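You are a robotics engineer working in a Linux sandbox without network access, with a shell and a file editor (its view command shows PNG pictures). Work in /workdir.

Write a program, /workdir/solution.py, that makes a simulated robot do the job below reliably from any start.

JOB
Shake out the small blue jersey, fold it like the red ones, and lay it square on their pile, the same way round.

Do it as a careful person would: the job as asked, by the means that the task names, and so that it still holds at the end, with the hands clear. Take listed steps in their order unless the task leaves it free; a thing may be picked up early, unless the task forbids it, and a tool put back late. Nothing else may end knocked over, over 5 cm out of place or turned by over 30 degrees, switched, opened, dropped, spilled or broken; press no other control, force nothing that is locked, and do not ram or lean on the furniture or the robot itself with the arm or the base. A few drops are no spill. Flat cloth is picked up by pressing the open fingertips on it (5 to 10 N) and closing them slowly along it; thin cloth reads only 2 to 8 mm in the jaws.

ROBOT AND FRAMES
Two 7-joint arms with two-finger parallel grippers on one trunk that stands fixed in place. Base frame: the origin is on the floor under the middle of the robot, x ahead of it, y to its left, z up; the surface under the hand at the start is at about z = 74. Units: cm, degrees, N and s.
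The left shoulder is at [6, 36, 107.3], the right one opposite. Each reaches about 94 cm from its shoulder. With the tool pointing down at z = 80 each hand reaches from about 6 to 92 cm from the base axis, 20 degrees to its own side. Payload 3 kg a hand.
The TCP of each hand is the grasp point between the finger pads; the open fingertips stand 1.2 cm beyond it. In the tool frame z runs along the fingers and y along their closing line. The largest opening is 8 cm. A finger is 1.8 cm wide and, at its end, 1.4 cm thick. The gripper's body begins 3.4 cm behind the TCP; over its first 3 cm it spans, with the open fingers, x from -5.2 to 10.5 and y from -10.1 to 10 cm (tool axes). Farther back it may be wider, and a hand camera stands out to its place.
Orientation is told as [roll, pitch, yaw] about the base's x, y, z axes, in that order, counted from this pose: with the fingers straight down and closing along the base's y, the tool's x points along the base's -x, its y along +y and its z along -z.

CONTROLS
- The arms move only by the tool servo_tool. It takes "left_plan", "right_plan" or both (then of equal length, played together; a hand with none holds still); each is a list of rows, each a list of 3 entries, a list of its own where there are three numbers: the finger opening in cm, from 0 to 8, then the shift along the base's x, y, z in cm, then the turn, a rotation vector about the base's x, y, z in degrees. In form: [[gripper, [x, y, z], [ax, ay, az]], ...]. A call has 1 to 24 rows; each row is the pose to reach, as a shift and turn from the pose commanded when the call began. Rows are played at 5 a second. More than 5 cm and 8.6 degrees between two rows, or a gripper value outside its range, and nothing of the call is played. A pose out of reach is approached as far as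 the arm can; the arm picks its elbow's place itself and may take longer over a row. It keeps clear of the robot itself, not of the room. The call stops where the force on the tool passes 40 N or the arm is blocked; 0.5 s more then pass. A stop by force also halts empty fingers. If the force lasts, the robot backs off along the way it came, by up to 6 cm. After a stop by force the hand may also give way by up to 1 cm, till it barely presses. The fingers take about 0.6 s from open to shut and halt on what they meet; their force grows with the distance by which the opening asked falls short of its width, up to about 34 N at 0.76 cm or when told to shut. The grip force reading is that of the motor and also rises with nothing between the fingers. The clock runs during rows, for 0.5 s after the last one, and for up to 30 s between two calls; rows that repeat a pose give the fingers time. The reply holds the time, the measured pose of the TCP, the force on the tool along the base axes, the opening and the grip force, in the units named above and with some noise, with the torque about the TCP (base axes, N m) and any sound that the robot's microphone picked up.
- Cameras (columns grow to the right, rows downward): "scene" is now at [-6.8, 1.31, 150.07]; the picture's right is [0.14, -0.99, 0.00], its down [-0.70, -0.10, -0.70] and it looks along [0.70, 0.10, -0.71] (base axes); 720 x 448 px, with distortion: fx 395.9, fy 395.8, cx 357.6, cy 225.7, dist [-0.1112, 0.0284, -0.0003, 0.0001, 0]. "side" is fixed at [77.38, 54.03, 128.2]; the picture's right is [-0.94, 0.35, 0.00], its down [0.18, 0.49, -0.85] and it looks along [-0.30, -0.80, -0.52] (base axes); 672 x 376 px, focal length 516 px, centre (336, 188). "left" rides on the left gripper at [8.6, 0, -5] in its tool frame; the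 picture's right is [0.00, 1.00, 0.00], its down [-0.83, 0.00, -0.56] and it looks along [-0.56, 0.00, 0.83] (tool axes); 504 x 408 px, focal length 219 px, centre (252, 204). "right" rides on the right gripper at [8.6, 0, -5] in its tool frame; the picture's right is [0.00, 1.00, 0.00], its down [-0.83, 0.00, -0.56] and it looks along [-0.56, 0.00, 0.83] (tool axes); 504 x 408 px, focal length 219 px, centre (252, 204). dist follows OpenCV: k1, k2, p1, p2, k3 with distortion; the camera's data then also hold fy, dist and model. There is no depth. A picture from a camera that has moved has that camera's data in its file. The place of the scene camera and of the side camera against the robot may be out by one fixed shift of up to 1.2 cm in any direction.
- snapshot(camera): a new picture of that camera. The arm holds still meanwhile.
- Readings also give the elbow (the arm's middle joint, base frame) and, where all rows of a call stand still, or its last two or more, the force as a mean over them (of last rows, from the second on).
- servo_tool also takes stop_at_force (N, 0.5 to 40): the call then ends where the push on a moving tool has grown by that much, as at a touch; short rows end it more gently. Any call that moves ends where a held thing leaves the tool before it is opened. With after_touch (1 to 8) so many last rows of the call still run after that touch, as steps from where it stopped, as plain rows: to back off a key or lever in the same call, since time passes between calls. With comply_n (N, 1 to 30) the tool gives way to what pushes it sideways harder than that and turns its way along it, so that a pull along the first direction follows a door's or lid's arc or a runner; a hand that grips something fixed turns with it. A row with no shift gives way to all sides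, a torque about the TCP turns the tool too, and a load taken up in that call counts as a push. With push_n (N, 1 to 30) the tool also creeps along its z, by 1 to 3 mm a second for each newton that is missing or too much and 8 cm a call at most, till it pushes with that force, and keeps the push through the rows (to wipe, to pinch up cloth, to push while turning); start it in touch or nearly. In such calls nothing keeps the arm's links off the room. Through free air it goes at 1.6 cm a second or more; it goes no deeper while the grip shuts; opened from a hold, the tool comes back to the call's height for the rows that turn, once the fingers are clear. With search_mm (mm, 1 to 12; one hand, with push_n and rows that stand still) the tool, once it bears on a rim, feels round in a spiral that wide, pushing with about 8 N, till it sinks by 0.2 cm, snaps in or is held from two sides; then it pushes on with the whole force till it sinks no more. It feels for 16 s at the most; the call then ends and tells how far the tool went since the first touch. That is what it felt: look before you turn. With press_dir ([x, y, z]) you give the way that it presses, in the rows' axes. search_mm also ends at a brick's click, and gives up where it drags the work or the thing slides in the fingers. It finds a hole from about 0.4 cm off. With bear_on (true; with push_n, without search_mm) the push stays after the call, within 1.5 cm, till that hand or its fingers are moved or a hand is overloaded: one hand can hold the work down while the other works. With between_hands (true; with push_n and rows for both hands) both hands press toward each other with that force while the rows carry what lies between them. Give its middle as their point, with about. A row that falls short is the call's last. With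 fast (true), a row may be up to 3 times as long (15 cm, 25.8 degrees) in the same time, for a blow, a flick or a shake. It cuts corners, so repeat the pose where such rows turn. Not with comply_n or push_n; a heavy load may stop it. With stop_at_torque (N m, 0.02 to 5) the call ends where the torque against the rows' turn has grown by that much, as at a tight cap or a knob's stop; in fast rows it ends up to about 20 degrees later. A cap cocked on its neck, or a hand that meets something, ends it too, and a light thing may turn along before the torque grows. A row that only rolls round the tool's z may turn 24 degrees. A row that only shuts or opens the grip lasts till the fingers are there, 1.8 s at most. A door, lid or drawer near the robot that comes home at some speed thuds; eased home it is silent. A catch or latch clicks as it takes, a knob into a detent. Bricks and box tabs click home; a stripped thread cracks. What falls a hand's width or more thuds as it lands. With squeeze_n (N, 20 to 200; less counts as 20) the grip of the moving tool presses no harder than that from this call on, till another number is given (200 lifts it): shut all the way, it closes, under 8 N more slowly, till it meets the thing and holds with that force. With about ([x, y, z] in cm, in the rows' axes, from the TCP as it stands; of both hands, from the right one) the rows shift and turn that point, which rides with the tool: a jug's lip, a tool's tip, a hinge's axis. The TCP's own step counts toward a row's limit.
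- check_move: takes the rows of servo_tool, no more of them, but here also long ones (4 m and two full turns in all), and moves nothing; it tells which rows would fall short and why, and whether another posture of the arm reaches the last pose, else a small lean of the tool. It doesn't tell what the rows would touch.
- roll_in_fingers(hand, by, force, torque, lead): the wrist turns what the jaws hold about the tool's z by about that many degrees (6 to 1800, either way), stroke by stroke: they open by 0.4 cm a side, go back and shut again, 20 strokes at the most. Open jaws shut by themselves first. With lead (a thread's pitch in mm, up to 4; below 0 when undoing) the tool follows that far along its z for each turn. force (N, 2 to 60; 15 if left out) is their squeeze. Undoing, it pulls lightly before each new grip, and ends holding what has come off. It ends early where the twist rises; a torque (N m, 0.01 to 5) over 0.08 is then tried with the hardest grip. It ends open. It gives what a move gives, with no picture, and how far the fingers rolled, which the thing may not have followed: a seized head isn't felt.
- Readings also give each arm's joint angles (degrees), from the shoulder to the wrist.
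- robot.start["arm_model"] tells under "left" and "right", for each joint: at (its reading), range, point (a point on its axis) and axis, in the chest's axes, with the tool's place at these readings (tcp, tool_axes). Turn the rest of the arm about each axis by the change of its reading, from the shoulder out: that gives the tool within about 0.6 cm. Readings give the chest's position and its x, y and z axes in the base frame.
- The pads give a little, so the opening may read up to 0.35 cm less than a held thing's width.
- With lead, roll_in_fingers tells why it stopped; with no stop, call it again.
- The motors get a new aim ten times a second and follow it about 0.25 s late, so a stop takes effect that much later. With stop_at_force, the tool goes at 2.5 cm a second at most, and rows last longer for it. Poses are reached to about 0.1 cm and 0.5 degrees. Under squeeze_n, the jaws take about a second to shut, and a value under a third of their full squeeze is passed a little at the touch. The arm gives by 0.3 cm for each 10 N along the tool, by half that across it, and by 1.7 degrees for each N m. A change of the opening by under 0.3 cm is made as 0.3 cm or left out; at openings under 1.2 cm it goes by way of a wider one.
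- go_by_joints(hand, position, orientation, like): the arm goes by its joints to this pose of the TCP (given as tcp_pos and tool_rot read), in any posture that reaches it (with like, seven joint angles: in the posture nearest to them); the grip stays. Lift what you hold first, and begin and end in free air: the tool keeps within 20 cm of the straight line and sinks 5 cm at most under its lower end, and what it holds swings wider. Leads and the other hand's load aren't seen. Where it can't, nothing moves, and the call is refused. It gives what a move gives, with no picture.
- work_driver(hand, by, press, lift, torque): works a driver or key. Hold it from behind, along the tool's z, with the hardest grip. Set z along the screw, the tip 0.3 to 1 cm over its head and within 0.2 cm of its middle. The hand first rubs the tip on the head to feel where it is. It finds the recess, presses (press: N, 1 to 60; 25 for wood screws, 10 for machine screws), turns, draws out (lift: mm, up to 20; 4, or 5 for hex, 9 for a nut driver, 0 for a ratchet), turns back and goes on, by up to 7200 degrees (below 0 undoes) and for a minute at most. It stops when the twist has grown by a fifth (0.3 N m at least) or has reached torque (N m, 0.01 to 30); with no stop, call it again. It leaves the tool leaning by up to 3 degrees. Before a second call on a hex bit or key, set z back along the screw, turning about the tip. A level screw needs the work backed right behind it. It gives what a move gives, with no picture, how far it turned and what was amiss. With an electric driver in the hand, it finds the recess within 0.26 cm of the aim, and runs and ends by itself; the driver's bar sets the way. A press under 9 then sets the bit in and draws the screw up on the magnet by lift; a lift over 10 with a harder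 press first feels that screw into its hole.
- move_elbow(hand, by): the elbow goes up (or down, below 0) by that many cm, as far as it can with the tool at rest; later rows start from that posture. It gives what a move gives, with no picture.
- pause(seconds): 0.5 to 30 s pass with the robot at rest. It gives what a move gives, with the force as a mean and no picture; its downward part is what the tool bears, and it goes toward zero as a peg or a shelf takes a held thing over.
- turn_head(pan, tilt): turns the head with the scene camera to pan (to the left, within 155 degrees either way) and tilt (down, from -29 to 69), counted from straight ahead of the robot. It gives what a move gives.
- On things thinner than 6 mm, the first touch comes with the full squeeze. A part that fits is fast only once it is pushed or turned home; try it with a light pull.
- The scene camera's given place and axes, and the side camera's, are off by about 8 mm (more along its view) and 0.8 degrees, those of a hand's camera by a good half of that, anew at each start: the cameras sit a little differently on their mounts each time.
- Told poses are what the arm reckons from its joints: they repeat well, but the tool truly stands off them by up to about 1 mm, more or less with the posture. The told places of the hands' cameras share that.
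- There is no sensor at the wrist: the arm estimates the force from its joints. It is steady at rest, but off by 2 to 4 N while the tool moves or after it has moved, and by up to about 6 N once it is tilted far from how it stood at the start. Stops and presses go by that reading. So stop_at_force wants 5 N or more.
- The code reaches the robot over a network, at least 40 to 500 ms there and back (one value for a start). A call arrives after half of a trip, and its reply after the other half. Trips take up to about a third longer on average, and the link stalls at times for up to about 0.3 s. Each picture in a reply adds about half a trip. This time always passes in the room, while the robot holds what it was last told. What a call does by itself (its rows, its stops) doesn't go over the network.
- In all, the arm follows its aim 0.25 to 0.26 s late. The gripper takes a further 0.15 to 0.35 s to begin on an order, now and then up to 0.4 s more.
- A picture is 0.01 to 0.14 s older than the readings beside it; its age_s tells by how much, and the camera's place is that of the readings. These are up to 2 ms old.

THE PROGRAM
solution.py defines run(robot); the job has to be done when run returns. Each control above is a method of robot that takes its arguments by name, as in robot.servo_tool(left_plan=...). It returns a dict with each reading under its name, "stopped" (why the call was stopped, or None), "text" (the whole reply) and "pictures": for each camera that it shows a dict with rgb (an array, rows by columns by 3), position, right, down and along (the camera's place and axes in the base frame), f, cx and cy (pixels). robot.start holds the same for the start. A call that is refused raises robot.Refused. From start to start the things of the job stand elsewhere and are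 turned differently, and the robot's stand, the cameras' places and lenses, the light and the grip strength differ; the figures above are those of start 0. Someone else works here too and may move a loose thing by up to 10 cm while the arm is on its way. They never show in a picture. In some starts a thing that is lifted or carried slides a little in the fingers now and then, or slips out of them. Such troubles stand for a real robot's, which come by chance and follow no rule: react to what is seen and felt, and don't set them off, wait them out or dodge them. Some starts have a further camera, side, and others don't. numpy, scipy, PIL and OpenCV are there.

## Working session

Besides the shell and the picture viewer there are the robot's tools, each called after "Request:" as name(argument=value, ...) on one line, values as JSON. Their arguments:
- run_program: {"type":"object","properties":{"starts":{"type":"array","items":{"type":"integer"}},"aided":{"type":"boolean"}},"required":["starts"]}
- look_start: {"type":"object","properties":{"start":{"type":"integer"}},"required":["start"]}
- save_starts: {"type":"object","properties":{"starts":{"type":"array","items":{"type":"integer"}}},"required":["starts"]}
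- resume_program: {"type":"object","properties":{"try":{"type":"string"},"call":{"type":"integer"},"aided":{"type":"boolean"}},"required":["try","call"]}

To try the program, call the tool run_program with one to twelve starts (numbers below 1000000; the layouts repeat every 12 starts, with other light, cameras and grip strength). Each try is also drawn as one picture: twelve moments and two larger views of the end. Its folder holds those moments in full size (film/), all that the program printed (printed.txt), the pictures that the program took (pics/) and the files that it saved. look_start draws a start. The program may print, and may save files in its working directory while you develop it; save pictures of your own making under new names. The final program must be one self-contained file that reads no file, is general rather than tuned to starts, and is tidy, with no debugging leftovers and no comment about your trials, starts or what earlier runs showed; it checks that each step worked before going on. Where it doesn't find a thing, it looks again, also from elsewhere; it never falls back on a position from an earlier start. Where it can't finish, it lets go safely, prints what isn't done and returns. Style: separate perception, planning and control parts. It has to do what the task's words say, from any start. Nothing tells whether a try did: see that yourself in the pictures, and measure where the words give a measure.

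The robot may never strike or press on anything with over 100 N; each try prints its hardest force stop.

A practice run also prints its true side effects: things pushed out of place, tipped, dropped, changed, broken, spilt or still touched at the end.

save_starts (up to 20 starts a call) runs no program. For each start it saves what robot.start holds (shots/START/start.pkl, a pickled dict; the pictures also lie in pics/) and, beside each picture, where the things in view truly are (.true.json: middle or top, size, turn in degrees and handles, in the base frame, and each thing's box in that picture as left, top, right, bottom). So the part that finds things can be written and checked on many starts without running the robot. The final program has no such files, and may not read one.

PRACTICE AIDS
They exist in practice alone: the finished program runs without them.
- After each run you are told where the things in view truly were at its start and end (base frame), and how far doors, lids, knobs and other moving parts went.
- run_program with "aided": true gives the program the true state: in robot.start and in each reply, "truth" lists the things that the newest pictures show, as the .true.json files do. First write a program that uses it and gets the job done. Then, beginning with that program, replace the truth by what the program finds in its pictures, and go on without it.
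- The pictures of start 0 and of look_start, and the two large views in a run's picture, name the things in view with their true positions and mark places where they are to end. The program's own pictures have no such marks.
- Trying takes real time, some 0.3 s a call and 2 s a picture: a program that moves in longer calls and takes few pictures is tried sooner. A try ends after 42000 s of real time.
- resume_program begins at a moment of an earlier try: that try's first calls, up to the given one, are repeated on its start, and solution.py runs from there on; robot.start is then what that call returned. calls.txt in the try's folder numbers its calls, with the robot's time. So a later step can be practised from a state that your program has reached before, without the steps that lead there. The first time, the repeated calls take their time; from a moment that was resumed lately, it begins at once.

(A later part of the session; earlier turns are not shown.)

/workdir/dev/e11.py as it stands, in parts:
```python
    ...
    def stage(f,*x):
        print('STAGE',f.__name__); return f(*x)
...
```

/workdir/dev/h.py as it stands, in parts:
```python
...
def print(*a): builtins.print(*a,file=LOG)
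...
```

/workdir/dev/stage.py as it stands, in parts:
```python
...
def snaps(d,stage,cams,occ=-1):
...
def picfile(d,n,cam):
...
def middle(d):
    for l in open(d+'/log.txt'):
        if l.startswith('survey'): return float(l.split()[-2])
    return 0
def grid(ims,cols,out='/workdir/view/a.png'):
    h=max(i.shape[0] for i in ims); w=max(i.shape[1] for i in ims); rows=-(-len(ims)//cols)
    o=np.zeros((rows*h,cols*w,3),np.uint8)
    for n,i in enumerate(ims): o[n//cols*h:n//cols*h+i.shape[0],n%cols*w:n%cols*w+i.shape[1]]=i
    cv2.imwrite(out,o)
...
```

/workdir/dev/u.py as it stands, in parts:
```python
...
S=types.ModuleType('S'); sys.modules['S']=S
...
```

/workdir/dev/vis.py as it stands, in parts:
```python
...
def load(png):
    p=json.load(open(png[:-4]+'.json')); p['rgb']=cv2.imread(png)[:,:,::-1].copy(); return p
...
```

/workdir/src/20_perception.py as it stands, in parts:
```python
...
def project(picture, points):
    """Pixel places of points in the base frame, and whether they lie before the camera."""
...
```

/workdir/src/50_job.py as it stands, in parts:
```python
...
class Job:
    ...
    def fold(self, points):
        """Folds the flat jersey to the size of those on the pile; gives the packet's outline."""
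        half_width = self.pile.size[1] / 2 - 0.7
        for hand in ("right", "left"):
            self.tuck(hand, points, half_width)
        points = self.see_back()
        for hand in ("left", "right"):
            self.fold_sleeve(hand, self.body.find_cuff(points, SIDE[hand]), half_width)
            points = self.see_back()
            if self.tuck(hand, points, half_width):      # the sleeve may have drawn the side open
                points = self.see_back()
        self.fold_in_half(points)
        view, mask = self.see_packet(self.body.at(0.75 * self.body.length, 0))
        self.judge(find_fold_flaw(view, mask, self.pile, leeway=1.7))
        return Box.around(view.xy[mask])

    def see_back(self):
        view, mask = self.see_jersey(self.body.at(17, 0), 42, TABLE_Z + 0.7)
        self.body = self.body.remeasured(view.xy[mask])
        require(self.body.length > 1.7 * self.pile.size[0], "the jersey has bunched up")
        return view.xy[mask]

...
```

View /workdir/view/a.png

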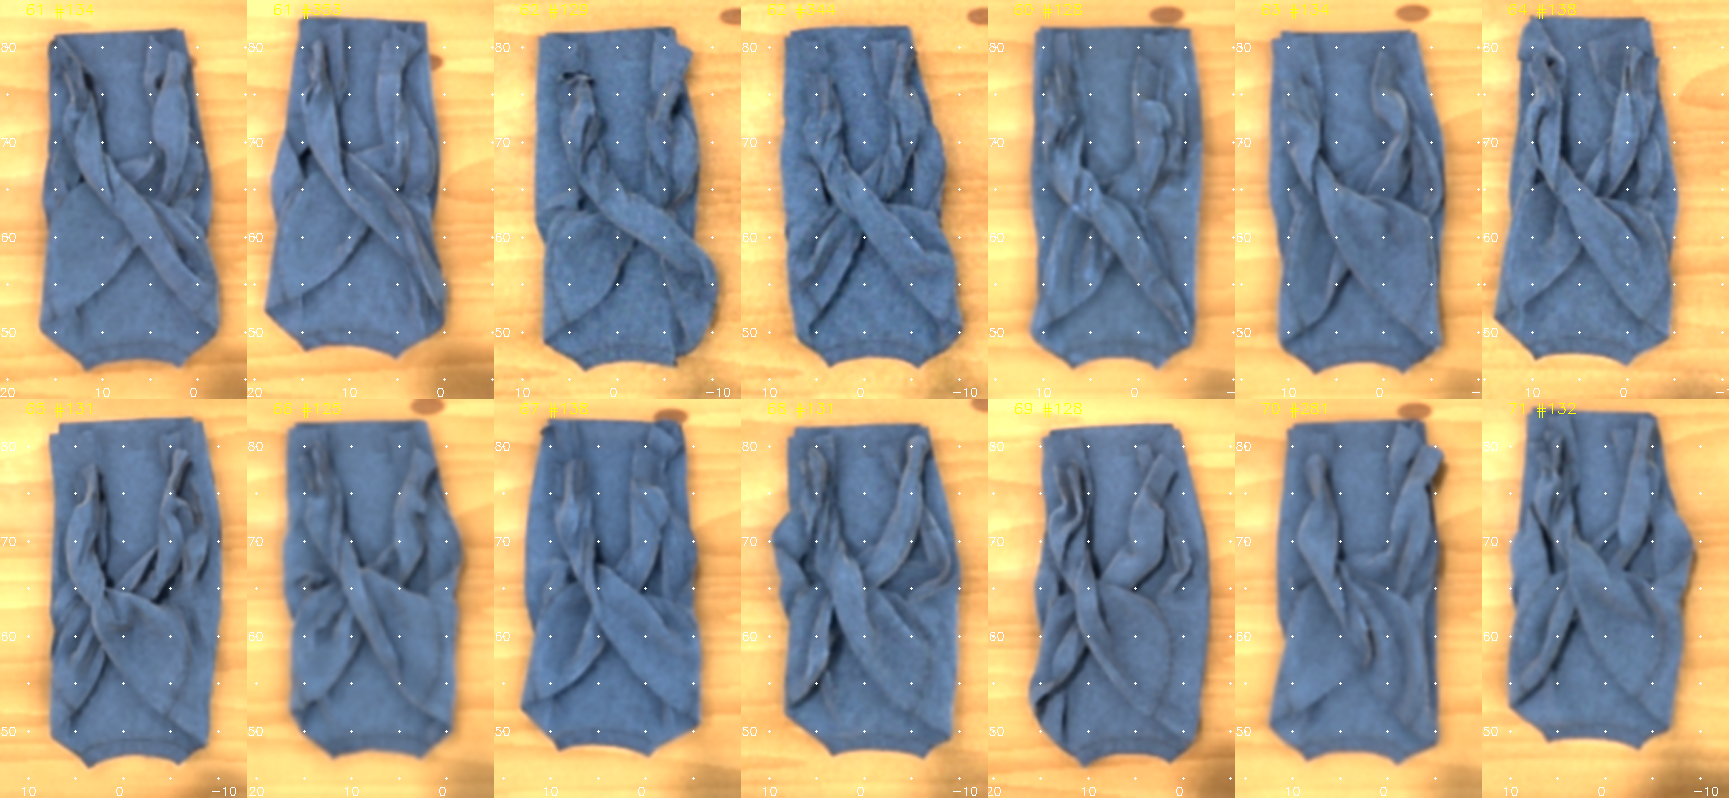

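```bash
cd /workdir; cat > /tmp/c.py <<'E'
import re,glob,numpy as np,sys
np.set_printoptions(precision=1,suppress=True,linewidth=200)
rows=[]
for run in sys.argv[1:]:
  for d in sorted(glob.glob(f'/workdir/keep/{run}/*')):
    T=open(d+'/log.txt').read()
    for att in T.split('STAGE take_cuffs')[1:]:
        B=[ (np.array(a.split(),float),np.array(b.split(),float)) for a,b in re.findall(r'STAGE see_back.*?\n  L \[(.*?)\]\n  R \[(.*?)\]',att,re.S)]
        if len(B)<3: continue
        dr=re.findall(r'drawn \w+ (\S+)',att); st=re.findall(r'  see_stack \[.*?\] (\[.*?\]) \S+ fill (\S+) jut (\S+)',att)
        f=lambda p:[p[:5].max(),p[5:11].max(),p[-3:].mean()]
        r=np.array([B[0][0][-3:].mean(),B[0][1][-3:].mean(),B[1][0][-3:].mean(),B[1][1][-3:].mean(),*f(B[-1][0]),*f(B[-1][1])]); rows.append(r)
        print(d[-2:],len(B),'hem0',r[:2],'hem1',r[2:4],'L',r[4:7],'R',r[7:],*dr,*(st[0] if st else ()))
rows=np.array(rows); print(rows.mean(0),rows.std(0))
E
python3 /tmp/c.py 023; python3 /tmp/c.py 026
```

```text
48 3 hem0 [7.5 6.3] hem1 [7.6 6.2] L [7.7 8.6 7.4] R [8.5 8.5 6.5] 10.0 26.0 10.5 26.0 [17.  17.8] 0.93 0.5
49 3 hem0 [8.  6.6] hem1 [8.1 6.8] L [8.9 9.  7.7] R [8.9 8.5 6.8] 13.2 26.9 12.1 26.0 [17.2 18.5] 0.93 0.7
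50 3 hem0 [8.4 8.5] hem1 [8.3 8.4] L [7.9 8.7 8.4] R [7.9 9.7 8.4] 12.9 26.0 10.5 26.0 [16.7 18.2] 0.95 0.4
51 3 hem0 [8.7 6.5] hem1 [8.8 6.4] L [8.5 9.8 8.8] R [7.4 7.8 6.6] 13.8 26.0 10.0 26.0 [16.9 18.5] 0.93 0.7
52 3 hem0 [8.1 6.7] hem1 [8.1 6.6] L [9.3 9.3 8.2] R [9.5 8.1 6.4] 14.1 27.0 10.5 26.0 [16.9 19.5] 0.9 1.8
53 3 hem0 [8.6 6.7] hem1 [8.5 6.4] L [8.7 8.8 8.4] R [8.5 8.9 6.5] 11.9 26.0 11.8 26.0 [16.6 18.4] 0.93 0.4
54 3 hem0 [7.6 6.6] hem1 [7.6 6.7] L [8.  8.6 7.8] R [7.4 8.  6.5] 11.9 26.0 10.0 26.0
55 3 hem0 [8.2 9.1] hem1 [8.2 9.1] L [9.  8.8 7.4] R [8.7 9.9 9.1] 11.7 26.9 14.7 26.0 [17.4 18.9] 0.93 0.7
56 3 hem0 [8.3 7.9] hem1 [8.5 7.2] L [8.7 8.3 7.8] R [6.9 8.5 7.4] 10.0 26.0 10.0 29.0 [17.6 17.2] 0.91 1.7
57 3 hem0 [8.9 5.4] hem1 [8.8 6.1] L [8.1 9.2 8.5] R [6.7 8.6 6.7] 13.4 26.0 10.0 26.0 [16.4 17.6] 0.94 0.9
58 3 hem0 [7.4 6.5] hem1 [5.3 6.9] L [7.  8.6 7.3] R [7.6 8.2 5. ] 10.0 26.0 10.0 26.0 [17.2 17.8] 0.95 0.6
59 3 hem0 [7.8 6.9] hem1 [7.9 6.8] L [8.9 8.5 7.9] R [6.8 7.7 6.9] 12.1 26.0 10.0 26.0 [16.7 17.5] 0.94 0.5
[8.1 7.  8.  7.  8.4 8.8 8.  7.9 8.5 6.9] [0.5 1.  0.9 0.9 0.6 0.4 0.5 0.9 0.7 1. ]
60 3 hem0 [8.3 8.6] hem1 [8.1 8.6] L [8.8 8.7 8.2] R [8.3 9.  8.6] 9.0 26.4 15.0 24.5 [17.2 18.6] 0.95 0.4
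61 3 hem0 [8.7 6.9] hem1 [8.7 7. ] L [9.5 8.7 7.7] R [9.2 8.7 7. ] 11.9 27.5 10.9 26.0 [17.2 19.6] 0.88 2.0
61 3 hem0 [7.2 6.6] hem1 [7.5 6.4] L [9.3 9.2 7.4] R [9.3 8.  6.5] 13.9 27.7 10.0 25.6 [17.1 19.7] 0.84 1.6
62 3 hem0 [8.2 7.1] hem1 [8.4 7.1] L [8.4 9.1 8.6] R [9.7 7.9 6.9] 13.2 24.5 9.0 25.0 [16.8 19.2] 0.89 1.8
62 3 hem0 [7.9 6.1] hem1 [8.2 5.6] L [8.6 8.9 8. ] R [9.2 8.2 5.8] 14.8 27.1 9.9 24.5 [17.4 19. ] 0.88 2.0
63 3 hem0 [8.6 7.3] hem1 [8.7 7.3] L [8.3 9.  8.5] R [8.5 9.1 7.4] 12.9 28.0 10.6 24.5 [17.  18.8] 0.94 0.6
64 3 hem0 [7.1 7. ] hem1 [7.  7.1] L [9.1 7.9 6.7] R [8.7 9.3 7. ] 9.0 25.6 14.8 25.6 [17.5 18.4] 0.91 0.7
65 3 hem0 [8.2 8.3] hem1 [8.1 8.4] L [8.7 8.4 8.1] R [8.6 9.2 8.4] 10.7 25.1 14.1 24.5 [16.6 18.3] 0.94 0.7
66 3 hem0 [8.5 6.9] hem1 [8.6 6.8] L [8.7 9.1 8.2] R [8.3 9.3 6.9] 10.9 24.5 10.9 24.5 [16.7 19. ] 0.92 1.0
67 3 hem0 [8.2 7.5] hem1 [8.3 7.2] L [9.2 9.4 8.3] R [9.7 9.2 7.3] 13.6 27.6 10.1 24.5 [18.  19.9] 0.91 0.9
68 3 hem0 [8.  7.2] hem1 [8.1 6.9] L [ 9.6 10.1  8.1] R [8.5 9.2 7. ] 11.8 25.5 14.2 24.5 [17. 20.] 0.89 1.2
69 3 hem0 [7.2 7.8] hem1 [7.3 7.8] L [9.8 8.7 7.2] R [8.9 9.6 8. ] 9.5 24.5 15.0 24.5 [16.5 19.1] 0.93 1.0
70 3 hem0 [8.9 6.7] hem1 [8.9 6.4] L [8.8 8.9 8.6] R [8.8 9.1 6.5] 11.7 26.3 12.2 24.5
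70 3 hem0 [8.4 6.3] hem1 [8.5 6.8] L [8.9 9.  8.4] R [8.4 7.8 7. ] 13.1 27.1 9.0 24.5 [17.1 18.2] 0.93 0.9
71 3 hem0 [7.4 6.3] hem1 [7.6 6.1] L [9.3 9.2 7.6] R [8.5 9.6 6.1] 12.0 26.1 11.2 24.5 [16.7 18.9] 0.94 0.7
[8.1 7.1 8.1 7.  9.  9.  8.  8.8 8.9 7.1] [0.6 0.7 0.5 0.8 0.4 0.5 0.5 0.5 0.6 0.7]
```

```bash
cd /workdir; for k in $(seq 60 71); do echo -n "$k "; awk '/STAGE see_packet|STAGE see_stack/{f=1} f&&/blue jersey/{print; f=0}' keep/026/$k/log.txt | grep -o "top_z': [0-9.]*" | cut -d' ' -f2 | tr '\n' ' '; echo; done
```

```text
## Plan after 008 (one-hand carry by fold edge collapses packet, sleeves fall out; one 55 N stop, cause unknown, maybe hands too close)
P3-slide: H-far (hem far, collar near, face down; truth cuff 1 in RIGHT hand). e=table near edge. state A laid toward robot, fold line x_f=max(e+5,37); hem corners partial lift, lay toward far; cuffs->sleeve folds (closed loop w/ scene cam, end v~-8, apex<=19); hem corners in; collar fold (small pinch near collar tips; top pinch leaves hook folded back!); push pile to near strip in line; 2 hands slide packet fold-edge-first up onto pile; push pile back (<1cm). Disclose pile move in final answer.
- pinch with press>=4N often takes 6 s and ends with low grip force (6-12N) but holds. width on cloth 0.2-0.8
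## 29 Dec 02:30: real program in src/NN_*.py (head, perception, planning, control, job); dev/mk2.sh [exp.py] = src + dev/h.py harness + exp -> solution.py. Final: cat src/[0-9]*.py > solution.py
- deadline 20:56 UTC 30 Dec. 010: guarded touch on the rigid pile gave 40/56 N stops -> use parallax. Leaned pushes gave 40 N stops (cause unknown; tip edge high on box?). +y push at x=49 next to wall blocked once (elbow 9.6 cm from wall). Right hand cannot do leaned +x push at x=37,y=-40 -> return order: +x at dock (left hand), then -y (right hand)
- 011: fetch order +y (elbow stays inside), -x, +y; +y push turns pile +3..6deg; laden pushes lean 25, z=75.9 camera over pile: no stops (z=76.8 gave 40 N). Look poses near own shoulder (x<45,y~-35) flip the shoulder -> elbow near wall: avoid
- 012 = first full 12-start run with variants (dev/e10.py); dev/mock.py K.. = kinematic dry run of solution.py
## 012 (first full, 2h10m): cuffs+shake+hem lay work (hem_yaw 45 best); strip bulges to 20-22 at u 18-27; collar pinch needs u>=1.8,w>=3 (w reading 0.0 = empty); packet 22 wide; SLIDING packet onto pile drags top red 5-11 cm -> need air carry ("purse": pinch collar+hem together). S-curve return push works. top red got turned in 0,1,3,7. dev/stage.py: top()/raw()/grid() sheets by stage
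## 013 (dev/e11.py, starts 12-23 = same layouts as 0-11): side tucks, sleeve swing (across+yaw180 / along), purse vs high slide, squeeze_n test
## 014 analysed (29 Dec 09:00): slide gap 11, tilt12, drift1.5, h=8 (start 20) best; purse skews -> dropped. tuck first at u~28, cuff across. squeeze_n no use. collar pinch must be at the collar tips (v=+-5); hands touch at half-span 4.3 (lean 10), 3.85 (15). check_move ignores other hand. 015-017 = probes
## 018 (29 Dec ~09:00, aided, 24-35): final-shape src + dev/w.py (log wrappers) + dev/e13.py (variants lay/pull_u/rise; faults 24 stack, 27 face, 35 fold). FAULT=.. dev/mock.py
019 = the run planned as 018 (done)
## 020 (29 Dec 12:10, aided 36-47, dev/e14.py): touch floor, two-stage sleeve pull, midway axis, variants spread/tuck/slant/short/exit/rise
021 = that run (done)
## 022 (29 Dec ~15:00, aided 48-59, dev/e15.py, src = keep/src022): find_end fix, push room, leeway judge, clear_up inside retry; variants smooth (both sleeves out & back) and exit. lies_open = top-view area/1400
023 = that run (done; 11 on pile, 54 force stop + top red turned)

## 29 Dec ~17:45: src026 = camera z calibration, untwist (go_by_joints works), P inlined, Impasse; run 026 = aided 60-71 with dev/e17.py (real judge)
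60 79.1 79.1 83.7 83.6 83.6 
61 79.3 79.3 83.9 79.2 79.2 83.9 83.8 83.8 
62 80.1 80.1 84.6 80.1 80.1 84.2 84.1 84.1 
63 78.6 78.6 83.4 83.4 83.4 
64 79.6 79.6 84.6 84.5 84.5 
65 78.9 78.9 83.8 83.7 83.7 
66 79.0 79.0 83.5 83.5 83.5 
67 79.0 79.0 83.5 83.4 83.4 
68 79.0 79.0 83.3 83.3 83.3 
69 78.9 78.9 83.7 83.6 83.6 
70 79.9 79.9 83.9 83.9 83.9 
71 78.6 78.6 83.5 83.5 83.5 
```

```bash
cd /workdir; cat > /tmp/a.py <<'E'
exec(open('/workdir/dev/stage.py').read())
ims=[]
for k in range(60,72):
    d=f'/workdir/keep/026/{k}'; fs=sorted(glob.glob(d+'/film/*')); print(k,[os.path.basename(f) for f in fs][-3:], 'side' in open(d+'/log.txt').read())
E
python3 /tmp/a.py
```

```text
60 ['09_235s.png', '10_314s.png', '11_369s.png'] True
61 ['09_578s.png', '10_613s.png', '11_726s.png'] True
62 ['09_526s.png', '10_585s.png', '11_700s.png'] True
63 ['09_221s.png', '10_307s.png', '11_348s.png'] True
64 ['09_239s.png', '10_298s.png', '11_359s.png'] True
65 ['09_215s.png', '10_266s.png', '11_323s.png'] True
66 ['09_216s.png', '10_273s.png', '11_338s.png'] True
67 ['09_248s.png', '10_312s.png', '11_376s.png'] True
68 ['09_195s.png', '10_261s.png', '11_316s.png'] True
69 ['09_220s.png', '10_276s.png', '11_336s.png'] True
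70 ['09_494s.png', '10_557s.png', '11_658s.png'] True
71 ['09_243s.png', '10_322s.png', '11_399s.png'] True
```

```bash
cd /workdir; cat > /tmp/a.py <<'E'
exec(open('/workdir/dev/stage.py').read())
ims=[]
for k in range(60,72):
    d=f'/workdir/keep/026/{k}'
    for st in ('fold_in_half',):
        s=snaps(d,st,('side','scene'))
        if not s or s[-1][1]!='side': continue
        f=picfile(d,*s[-1]); p=load(f); u,v,_=S.project(p,np.array([[72,middle(d),76.]])); u,v=int(u[0]),int(v[0])
        im=cv2.imread(f)[max(0,v-80):v+70,max(0,u-110):u+110]; im=cv2.resize(np.clip(im*1.4,0,255).astype(np.uint8),None,fx=2,fy=2,interpolation=cv2.INTER_CUBIC); cv2.putText(im,str(k),(5,14),0,0.5,(0,255,255),1); ims.append(im)
grid(ims,4)
E
python3 /tmp/a.py
```

```text
(no output)
```

View /workdir/view/a.png

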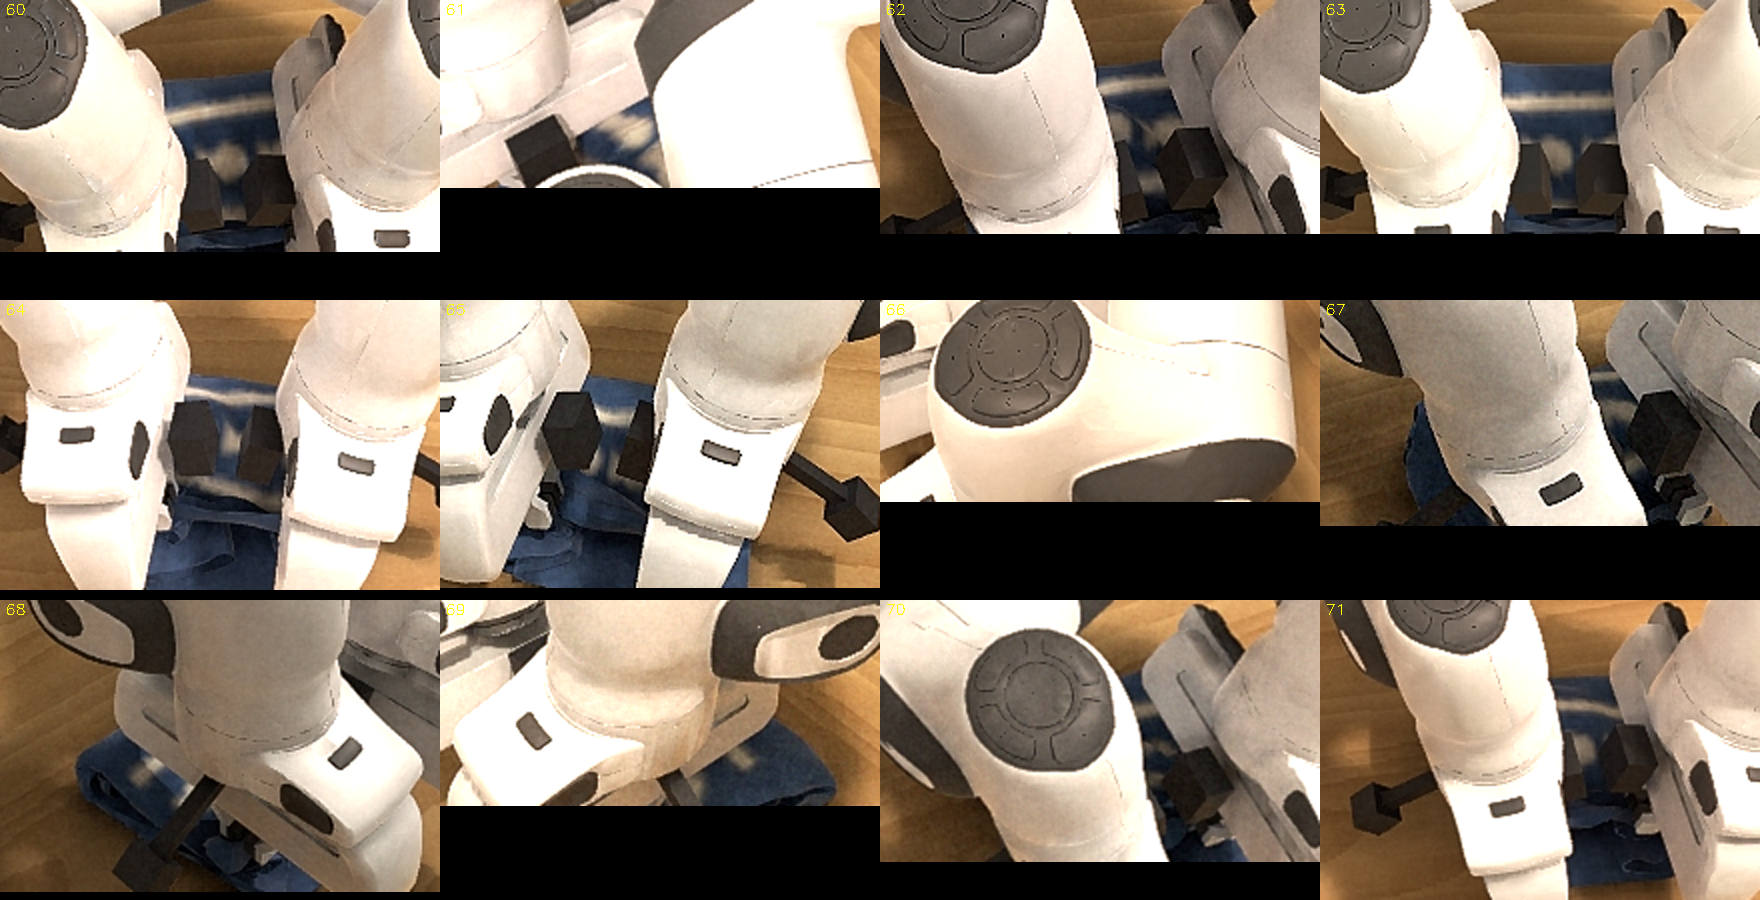

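View /workdir/keep/026/64/film.png

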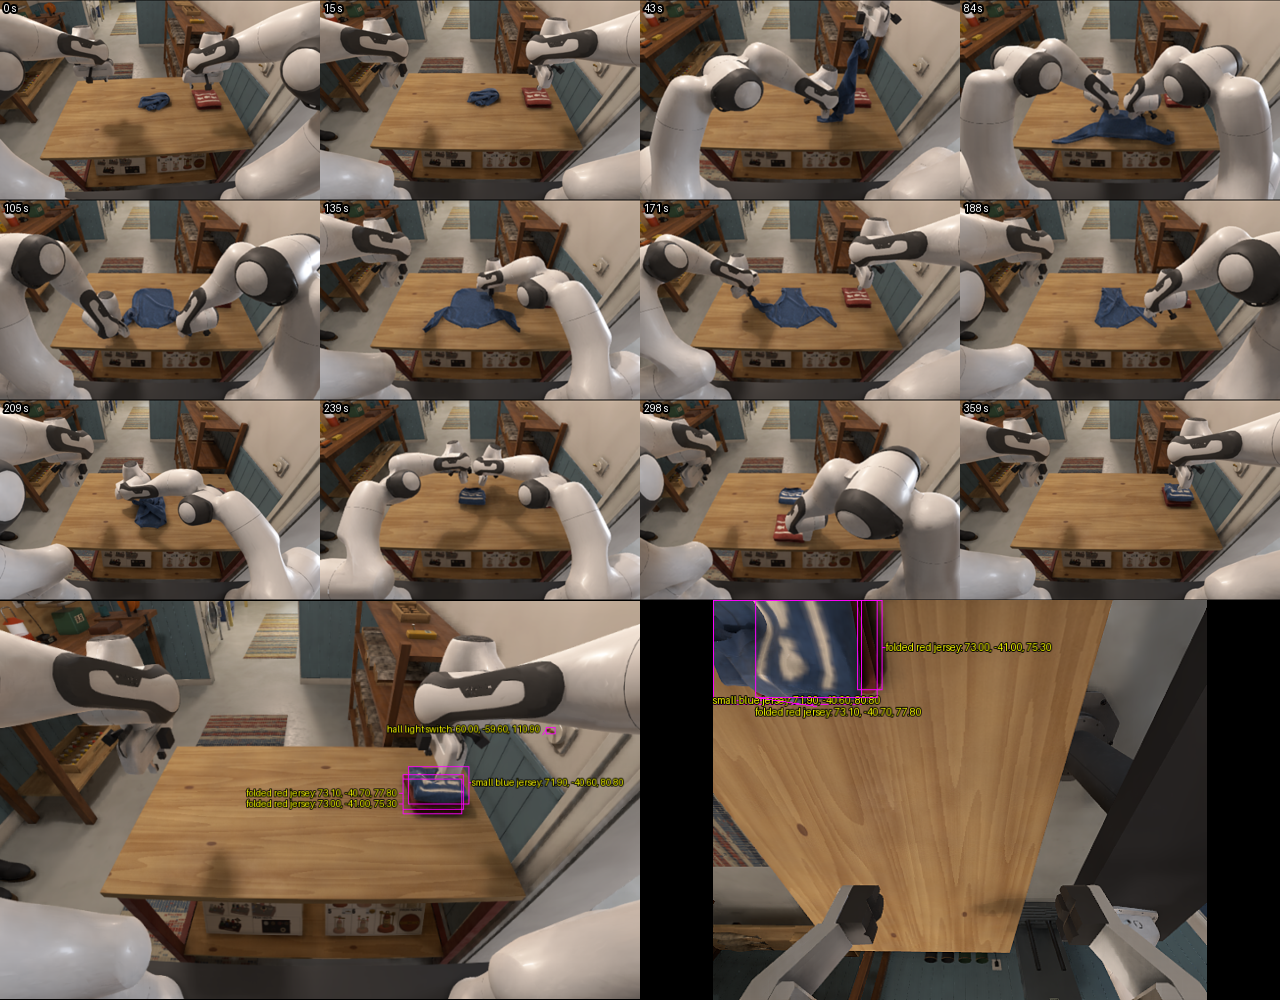

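```bash
cd /workdir; cat > /tmp/d.py <<'E'
import re,glob,numpy as np,sys
np.set_printoptions(precision=1,suppress=True,linewidth=200)
for run in sys.argv[1:]:
  for d in sorted(glob.glob(f'/workdir/keep/{run}/*')):
    T=open(d+'/log.txt').read()
    for att in T.split('STAGE take_cuffs')[1:]:
        if 'STAGE see_packet' not in att: continue
        b=re.findall(r'body Body\(collar=array\(\[(.*?)\]\), down=array\(\[(.*?)\]\)',att)[-1]; c=np.array(eval(b[0]))
        def tips(txt):
            o=np.array(eval(re.findall(r"'own_corners': (\[\[.*?\]\])",txt)[-1]))[2:]; o=o[np.argsort(o[:,1])]; return o
        pre=att.split('STAGE fold_sleeve right')[1].split('STAGE fold_in_half')[0]
        seq=[np.array(eval(x))[2:] for x in re.findall(r"'own_corners': (\[\[.*?\]\])",pre)]
        ri=np.argmin(seq[0][:,1])
        pk=att.split('STAGE see_packet')[1]; o=np.array(eval(re.findall(r"'own_corners': (\[\[.*?\]\])",pk)[0]))[2:]
        st=re.findall(r'  see_stack \[.*?\] (\[.*?\]) \S+ fill (\S+) jut (\S+)',att)
        print(d[-2:],*re.findall(r'drawn \w+ (\S+)',att),'| Rv',np.array([s[ri,1]-c[1] for s in seq[-5:]]),'R',seq[-1][ri]-[*c,74],'L',seq[-1][1-ri]-[*c,74],'| pk v',np.array([o[ri,1],o[1-ri,1]])-c[1],*(st[0] if st else ()))
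E
python3 /tmp/d.py 023 026; grep -n -B12 "Setback" keep/026/70/log.txt | grep "#" | cut -c1-330
```

```text
48 10.0 26.0 10.5 26.0 | Rv [-7.2 -2.3 -2.3 -2.1 -2.1] R [ 7.5 -2.1  1.6] L [7.7 2.8 1.9] | pk v [-0.8  4.2] [17.  17.8] 0.93 0.5
49 13.2 26.9 12.1 26.0 | Rv [-5.8 -2.4 -2.4 -2.2 -2.2] R [ 7.5 -2.2  0.9] L [8.9 5.8 0.5] | pk v [-0.7  5.5] [17.2 18.5] 0.93 0.7
50 12.9 26.0 10.5 26.0 | Rv [-7.9 -4.4 -4.4 -4.2 -4. ] R [ 7.6 -4.   2.8] L [7.8 1.7 1.3] | pk v [-4.8  1.4] [16.7 18.2] 0.95 0.4
51 13.8 26.0 10.0 26.0 | Rv [-11.8  -1.9  -1.9  -1.9  -1.9] R [ 6.9 -1.9  0.7] L [7.9 1.2 1.3] | pk v [-2.7  1. ] [16.9 18.5] 0.93 0.7
52 14.1 27.0 10.5 26.0 | Rv [-10.1  -6.7  -6.7  -7.   -7.1] R [10.2 -7.1  4.3] L [5.5 4.1 1.8] | pk v [-6.9  6. ] [16.9 19.5] 0.9 1.8
53 11.9 26.0 11.8 26.0 | Rv [-8.4 -6.5 -6.5 -6.6 -6.5] R [10.4 -6.5  2.4] L [6.7 4.5 3.8] | pk v [-6.3  6.4] [16.6 18.4] 0.93 0.4
54 11.9 26.0 10.0 26.0 | Rv [-10.9  -6.6  -6.6  -6.8  -6.7] R [10.6 -6.7  2.6] L [7.4 2.7 2.6] | pk v [-5.9  1.8]
55 11.7 26.9 14.7 26.0 | Rv [-3.1 -1.6 -1.6 -1.4 -1.3] R [ 5.9 -1.3  1.5] L [7.6 4.2 2.6] | pk v [-2.5  2. ] [17.4 18.9] 0.93 0.7
56 10.0 26.0 10.0 29.0 | Rv [-5.4 -1.  -1.  -0.7 -0.7] R [ 7.6 -0.7  0.7] L [9.8 7.5 3.8] | pk v [-0.8  5.1] [17.6 17.2] 0.91 1.7
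57 13.4 26.0 10.0 26.0 | Rv [-9.1 -3.2 -3.2 -3.5 -3.5] R [ 9.7 -3.5  3. ] L [8.6 1.7 3.7] | pk v [-1.   2.5] [16.4 17.6] 0.94 0.9
58 10.0 26.0 10.0 26.0 | Rv [-7.  -2.7 -2.7 -3.  -2.9] R [ 7.7 -2.9  3.3] L [8.3 5.  3.7] | pk v [-2.7  5.9] [17.2 17.8] 0.95 0.6
59 12.1 26.0 10.0 26.0 | Rv [-10.2  -5.7  -5.7  -5.8  -5.9] R [10.1 -5.9  1.8] L [7.8 4.7 3. ] | pk v [-6.6  3.7] [16.7 17.5] 0.94 0.5
60 9.0 26.4 15.0 24.5 | Rv [-4.3 -4.3 -4.3 -4.4 -4.3] R [ 9.4 -4.3  2.1] L [6.8 3.8 1.3] | pk v [-3.5  3.6] [17.2 18.6] 0.95 0.4
61 11.9 27.5 10.9 26.0 | Rv [-5.8 -4.  -4.  -4.1 -4.1] R [ 8.2 -4.1  1.4] L [7.1 5.  1.7] | pk v [-7.7  4.9] [17.2 19.6] 0.88 2.0
61 13.9 27.7 10.0 25.6 | Rv [-8.3 -6.9 -6.9 -7.1 -7.1] R [ 8.7 -7.1  3.7] L [7.3 4.  1.4] | pk v [-9.7  3.6] [17.1 19.7] 0.84 1.6
62 13.2 24.5 9.0 25.0 | Rv [-8.9 -8.3 -8.4 -9.  -9. ] R [10.5 -9.   3.8] L [6.6 2.8 1.4] | pk v [-8.9  4.4] [16.8 19.2] 0.89 1.8
62 14.8 27.1 9.9 24.5 | Rv [-8.1 -4.7 -4.7 -4.9 -4.9] R [ 6.9 -4.9  1.8] L [8.9 3.3 2.1] | pk v [-8.1  4.3] [17.4 19. ] 0.88 2.0
63 12.9 28.0 10.6 24.5 | Rv [-7.  -3.  -3.  -2.4 -2.4] R [ 6.6 -2.4  0.5] L [7.1 3.5 2.2] | pk v [-1.5  4. ] [17.  18.8] 0.94 0.6
64 9.0 25.6 14.8 25.6 | Rv [-3.6 -3.  -3.  -2.7 -2.8] R [ 6.6 -2.8  1.3] L [7.3 5.2 1.5] | pk v [-4.2  5.7] [17.5 18.4] 0.91 0.7
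65 10.7 25.1 14.1 24.5 | Rv [-2.5 -2.  -2.  -0.3 -0.3] R [ 6.6 -0.3  1. ] L [8.  4.5 1.5] | pk v [-0.2  3. ] [16.6 18.3] 0.94 0.7
66 10.9 24.5 10.9 24.5 | Rv [-5.5 -2.  -2.1 -1.8 -2.1] R [ 6.8 -2.1  1.3] L [6.9 4.5 1.3] | pk v [-0.7  4.8] [16.7 19. ] 0.92 1.0
67 13.6 27.6 10.1 24.5 | Rv [-8.5 -5.5 -5.5 -5.5 -5.6] R [ 6.2 -5.6  2. ] L [7.4 4.  2.2] | pk v [-5.8  3.4] [18.  19.9] 0.91 0.9
68 11.8 25.5 14.2 24.5 | Rv [-1.2 -0.8 -0.8 -0.6 -0.5] R [ 5.7 -0.5  1.8] L [7.2 7.1 3.3] | pk v [0.6 6.6] [17. 20.] 0.89 1.2
69 9.5 24.5 15.0 24.5 | Rv [-0.9 -0.6 -0.6  0.3  0.4] R [6.3 0.4 1.3] L [7.5 8.3 3.6] | pk v [0.2 6.8] [16.5 19.1] 0.93 1.0
70 13.1 27.1 9.0 24.5 | Rv [-10.8  -3.9  -3.9  -3.7  -3.7] R [ 5.2 -3.7  0.6] L [6.3 3.3 1.4] | pk v [-5.1  2.3] [17.1 18.2] 0.93 0.9
71 12.0 26.1 11.2 24.5 | Rv [-4.1 -1.7 -1.7 -1.7 -1.6] R [ 6.5 -1.6  1.4] L [7.6 4.8 2.6] | pk v [-1.8  3.5] [16.7 18.9] 0.94 0.7
329-  #138 t=236.3 r=7378 n=6 L [50.4  8.3 85. ] [ -0. -13. -85.] F[-0.1  2.8  0.4] w3.2 g0.0 J[-18.  24.  45. 137. -17.  20. -46.] E[ 25.  36. 134.] R [50.2 -1.4 84.9] [  0. -13.  95.] F[ 1.1 -0.6 -0.9] w3.15 g0.1 J[ 21.  22.  15. 129.  14.  23. -72.] E[ 23. -27. 134.] 
330-  #139 t=237.9 r=7399 n=2 L [50.4  8.3 77.7] [  0. -13. -85.] F[0.1 0.  0.7] w3.2 g0.1 J[ -7.  34.  31. 134. -26.  11. -41.] E[ 30.  35. 130.] R [50.1 -1.3 77.7] [  0. -13.  95.] F[ 0.  -0.8 -0.2] w3.15 g0.2 J[ 24.  32.  13. 127.  16.  16. -75.] E[ 27. -25. 130.] 
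331-  #140 t=240.0 r=7484 n=5 L [50.5  8.3 75.7] [  0. -13. -85.] F[-0.3  1.3  2.8] w3.2 g0.1 J[ -4.  36.  28. 133. -27.   9. -40.] E[ 31.  34. 128.] stopped in row 5 (left hand): the force on the tool changed by as much as was asked; the commanded pose now lies on the row's line, as far along as th
332-  #141 t=242.1 r=7575 n=5 R [50.2 -1.2 75.8] [ -0. -13.  95.] F[ 1.3 -2.1  2.6] w3.16 g0.2 J[ 24.  35.  13. 126.  15.  14. -75.] E[ 28. -24. 128.] stopped in row 5 (right hand): the force on the tool changed by as much as was asked; the commanded pose now lies on the row's line, as far along as t
333-  #142 t=248.2 r=7918 n=2 L [50.5  8.3 75.7] [  0. -13. -85.] F[ 1.4 -0.1  3.7] w0.39 g5.7 J[ -4.  37.  28. 133. -27.   9. -40.] E[ 31.  34. 128.] R [50.2 -1.2 75.7] [  0. -13.  95.] F[ 1.7 -2.2  4.6] w0.16 g0.1 J[ 24.  35.  13. 126.  15.  14. -75.] E[ 28. -24. 128.] 
334-  #143 t=252.7 r=8155 n=17 L [77.7 10.6 77.7] [ -0. -13. -85.] F[-0.2  0.6 -0.4] w0.39 g6.0 J[ -4.  64.  31.  72. -22.  46. -61.] E[ 38.  34. 114.] R [78.6  1.2 77.7] [ -4. -15.  95.] F[ 0.5 -2.  -0.8] w0.0 g30.1 J[ 20.  71.   9.  51.   6.  49. -75.] E[ 36. -23. 110.] 
335-  #144 snap side
```

```bash
cd /workdir; cat > /tmp/e.py <<'E'
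import re,glob,numpy as np,sys,collections
out=collections.defaultdict(list)
for run in ('021','023','026'):
  for d in sorted(glob.glob(f'/workdir/keep/{run}/*')):
    stage=None; prev={'L':8,'R':8}; pend={}
    for l in open(d+'/log.txt'):
        if l.startswith('STAGE') and not l.split()[1].startswith('see'): stage=l.split()[1]
        if l.startswith('STAGE see_packet') and stage=='fetch_pile': stage='stack'
        for m in re.finditer(r' ([LR]) \[([^\]]*)\][^w]*w([0-9.]+) g([0-9.]+)',l):
            h,w,g=m[1],float(m[3]),float(m[4])
            if h in pend: out[pend[h][0]].append(pend.pop(h)[1:]+(w,g))
            if prev[h]>2.3 and w<2.3: pend[h]=(stage,d[-2:]+h,w,g)
            prev[h]=w
for s,v in out.items():
    v=sorted(v,key=lambda x:x[1]); print(s,len(v),'median',v[len(v)//2][1],v[:9])
E
python3 /tmp/e.py
```

```text
take_cuffs 87 median 0.57 [('70L', 0.25, 38.8, 0.25, 39.3), ('55L', 0.33, 37.0, 0.33, 37.3), ('62R', 0.33, 34.4, 0.3, 34.6), ('70L', 0.33, 39.1, 0.33, 38.7), ('43L', 0.34, 38.7, 0.34, 38.5), ('47L', 0.34, 35.5, 0.34, 36.0), ('50L', 0.34, 40.7, 0.34, 41.2), ('57L', 0.34, 43.4, 0.34, 42.8), ('67L', 0.34, 38.8, 0.34, 38.5)]
lay_flat 87 median 0.3 [('42L', 0.0, 26.6, 3.7, 0.2), ('46L', 0.0, 0.6, 3.71, 0.0), ('51L', 0.0, 1.2, 3.71, 0.1), ('70L', 0.0, 30.2, 3.7, 0.1), ('71L', 0.0, 0.1, 3.7, 0.1), ('61L', 0.02, 0.6, 3.72, 0.0), ('58L', 0.08, 1.8, 3.67, 0.1), ('41L', 0.14, 43.8, 3.74, 0.0), ('67L', 0.14, 38.7, 3.74, 0.0)]
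tuck 77 median 0.34 [('57L', 0.0, 30.1, 3.71, 0.1), ('41L', 0.19, 44.4, 0.19, 43.7), ('36L', 0.2, 23.0, 0.2, 22.8), ('39L', 0.2, 33.5, 0.2, 33.2), ('42L', 0.21, 35.4, 0.21, 35.4), ('60R', 0.21, 29.4, 0.21, 29.0), ('67L', 0.22, 38.8, 0.22, 38.8), ('43R', 0.23, 38.9, 0.23, 38.3), ('63L', 0.23, 32.0, 0.23, 32.2)]
fold_sleeve 76 median 0.44 [('42R', 0.34, 34.6, 0.33, 34.8), ('47L', 0.34, 36.2, 0.34, 36.0), ('47R', 0.34, 36.1, 0.34, 35.8), ('39R', 0.35, 33.1, 0.35, 32.9), ('40R', 0.35, 21.2, 0.35, 20.7), ('70L', 0.35, 38.8, 0.35, 39.2), ('57L', 0.36, 42.8, 0.32, 43.1), ('36R', 0.37, 23.0, 0.34, 23.1), ('38R', 0.37, 32.8, 0.37, 32.7)]
fold_in_half 82 median 0.31 [('37L', 0.0, 20.1, 3.9, 0.1), ('41L', 0.0, 34.9, 3.9, 0.0), ('50L', 0.0, 31.8, 3.9, 0.0), ('51L', 0.0, 29.5, 3.88, 0.1), ('57L', 0.0, 33.6, 3.91, 0.1), ('38R', 0.13, 0.7, 3.94, 0.0), ('55R', 0.16, 37.0, 0.16, 37.3), ('70R', 0.16, 0.1, 0.0, 30.1), ('51R', 0.17, 37.7, 0.17, 38.1)]
stack 70 median 0.76 [('62R', 0.3, 34.7, 0.3, 35.4), ('62R', 0.33, 34.7, 0.3, 34.9), ('71L', 0.35, 13.6, 0.35, 13.3), ('64L', 0.4, 21.7, 0.38, 21.9), ('69L', 0.42, 43.8, 0.41, 44.0), ('51L', 0.45, 38.4, 0.42, 37.9), ('40L', 0.51, 20.9, 0.45, 20.2), ('37R', 0.6, 24.7, 0.57, 24.7), ('53R', 0.6, 39.2, 0.6, 39.3)]
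put_aside 3 median 0.49 [('61L', 0.37, 10.7, 0.37, 11.1), ('62L', 0.49, 35.1, 0.49, 35.0), ('41L', 0.87, 9.5, 0.42, 40.4)]
smooth 46 median 0.43 [('50L', 0.32, 40.4, 0.32, 41.4), ('63R', 0.32, 31.7, 0.3, 32.0), ('67R', 0.34, 38.6, 0.34, 39.0), ('67L', 0.35, 39.0, 0.35, 39.0), ('70L', 0.35, 39.1, 0.35, 39.5), ('70L', 0.35, 39.0, 0.34, 38.7), ('60L', 0.36, 29.0, 0.36, 29.6), ('55L', 0.37, 37.4, 0.37, 37.2), ('55R', 0.39, 36.7, 0.37, 37.0)]
```

```bash
cd /workdir; cat >> /tmp/e.py <<'E'
print()
for s,v in out.items(): print(s,[x for x in v if x[2]<5.5 and x[1]>0.14])
E
python3 /tmp/e.py | tail -8
```

```text
take_cuffs [('40R', 0.83, 4.5, 0.74, 2.1), ('48L', 0.65, 2.9, 0.47, 28.8), ('49L', 0.47, 3.7, 0.47, 4.6), ('52L', 0.63, 2.5, 0.43, 26.1), ('56L', 0.55, 4.1, 0.35, 27.2), ('56R', 0.55, 2.4, 0.39, 27.2), ('56R', 0.62, 3.1, 0.43, 26.8), ('59L', 0.64, 2.6, 0.43, 24.8), ('63L', 0.57, 4.5, 0.55, 3.5), ('64R', 0.73, 3.6, 0.38, 21.9), ('65L', 0.45, 4.9, 0.44, 3.8)]
lay_flat [('37L', 0.25, 4.5, 0.23, 4.9), ('38L', 0.24, 4.7, 0.24, 5.2), ('39L', 0.27, 4.0, 0.2, 33.1), ('40L', 0.26, 2.8, 0.26, 3.3), ('40R', 0.38, 4.9, 0.38, 4.8), ('49L', 0.22, 5.4, 0.22, 5.3), ('50L', 0.25, 5.4, 0.25, 4.9), ('51L', 0.42, 4.7, 0.38, 4.0), ('54L', 0.24, 5.0, 0.15, 43.5), ('58L', 0.29, 5.2, 0.27, 4.8)]
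tuck [('40L', 0.38, 4.6, 0.38, 4.6), ('50R', 0.28, 5.0, 0.28, 4.6), ('63R', 0.37, 5.1, 0.35, 4.5)]
fold_sleeve [('37L', 0.7, 3.8, 0.45, 25.5), ('39L', 0.62, 4.9, 0.59, 3.6), ('48L', 0.65, 3.2, 0.47, 28.9), ('48R', 0.62, 3.9, 0.43, 28.7), ('51R', 0.63, 4.9, 0.42, 38.1), ('59R', 0.67, 3.5, 0.64, 2.7), ('60L', 0.57, 4.2, 0.39, 28.3), ('62R', 0.59, 5.2, 0.59, 5.1), ('64L', 0.6, 4.2, 0.58, 3.9), ('64R', 0.68, 2.8, 0.42, 21.8), ('66R', 0.68, 4.5, 0.46, 34.8)]
fold_in_half [('36L', 0.48, 3.7, 0.2, 22.7), ('36R', 0.31, 3.8, 0.27, 3.1), ('39L', 0.47, 4.2, 0.27, 33.0), ('39R', 0.39, 4.6, 0.23, 32.5), ('40R', 0.42, 2.6, 0.22, 20.6), ('44R', 0.35, 3.1, 0.22, 24.5), ('48L', 0.5, 2.2, 0.25, 29.1), ('48R', 0.31, 3.3, 0.22, 29.2), ('49L', 0.53, 3.6, 0.5, 2.7), ('52L', 0.41, 4.4, 0.23, 25.7), ('52R', 0.52, 5.0, 0.27, 26.2), ('56L', 0.47, 4.9, 0.47, 4.5), ('56R', 0.35, 3.2, 0.2, 27.0), ('57R', 0.32, 5.0, 0.31, 4.6), ('58R', 0.53, 2.8, 0.27, 21.9), ('59R', 2.23, 0.3, 0.38, 5.4), ('59L', 0.52, 4.5, 0.49, 3.8), ('60L', 0.45, 4.3, 0.45, 3.6), ('60R', 0.36, 4.5, 0.21, 29.0), ('61L', 2.24, 0.8, 0.33, 9.8), ('61R', 0.4, 3.2, 0.22, 27.8), ('61R', 0.51, 3.5, 0.24, 28.5), ('63L', 0.41, 4.4, 0.3, 31.3), ('63R', 0.39, 5.1, 0.23, 32.2), ('64R', 0.38, 3.1, 0.34, 2.2), ('65R', 0.36, 3.2, 0.2, 25.9), ('66L', 0.42, 4.4, 0.29, 34.7), ('68L', 0.48, 2.3, 0.31, 24.9), ('68R', 0.48, 4.3, 0.41, 2.9), ('69L', 0.41, 5.0, 0.41, 4.5), ('70R', 0.16, 0.1, 0.0, 30.1), ('70R', 0.45, 5.0, 0.22, 39.4)]
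stack []
put_aside []
smooth [('48L', 0.68, 3.2, 0.43, 28.8), ('49R', 0.65, 4.9, 0.62, 4.5), ('58R', 0.68, 4.3, 0.61, 2.6), ('59L', 0.67, 2.8, 0.46, 25.3), ('59R', 0.64, 2.1, 0.41, 25.2), ('61R', 0.59, 5.3, 0.55, 3.8), ('63L', 0.6, 4.6, 0.41, 31.8), ('64L', 0.66, 2.3, 0.46, 22.6), ('65R', 0.53, 3.6, 0.34, 25.9)]
```

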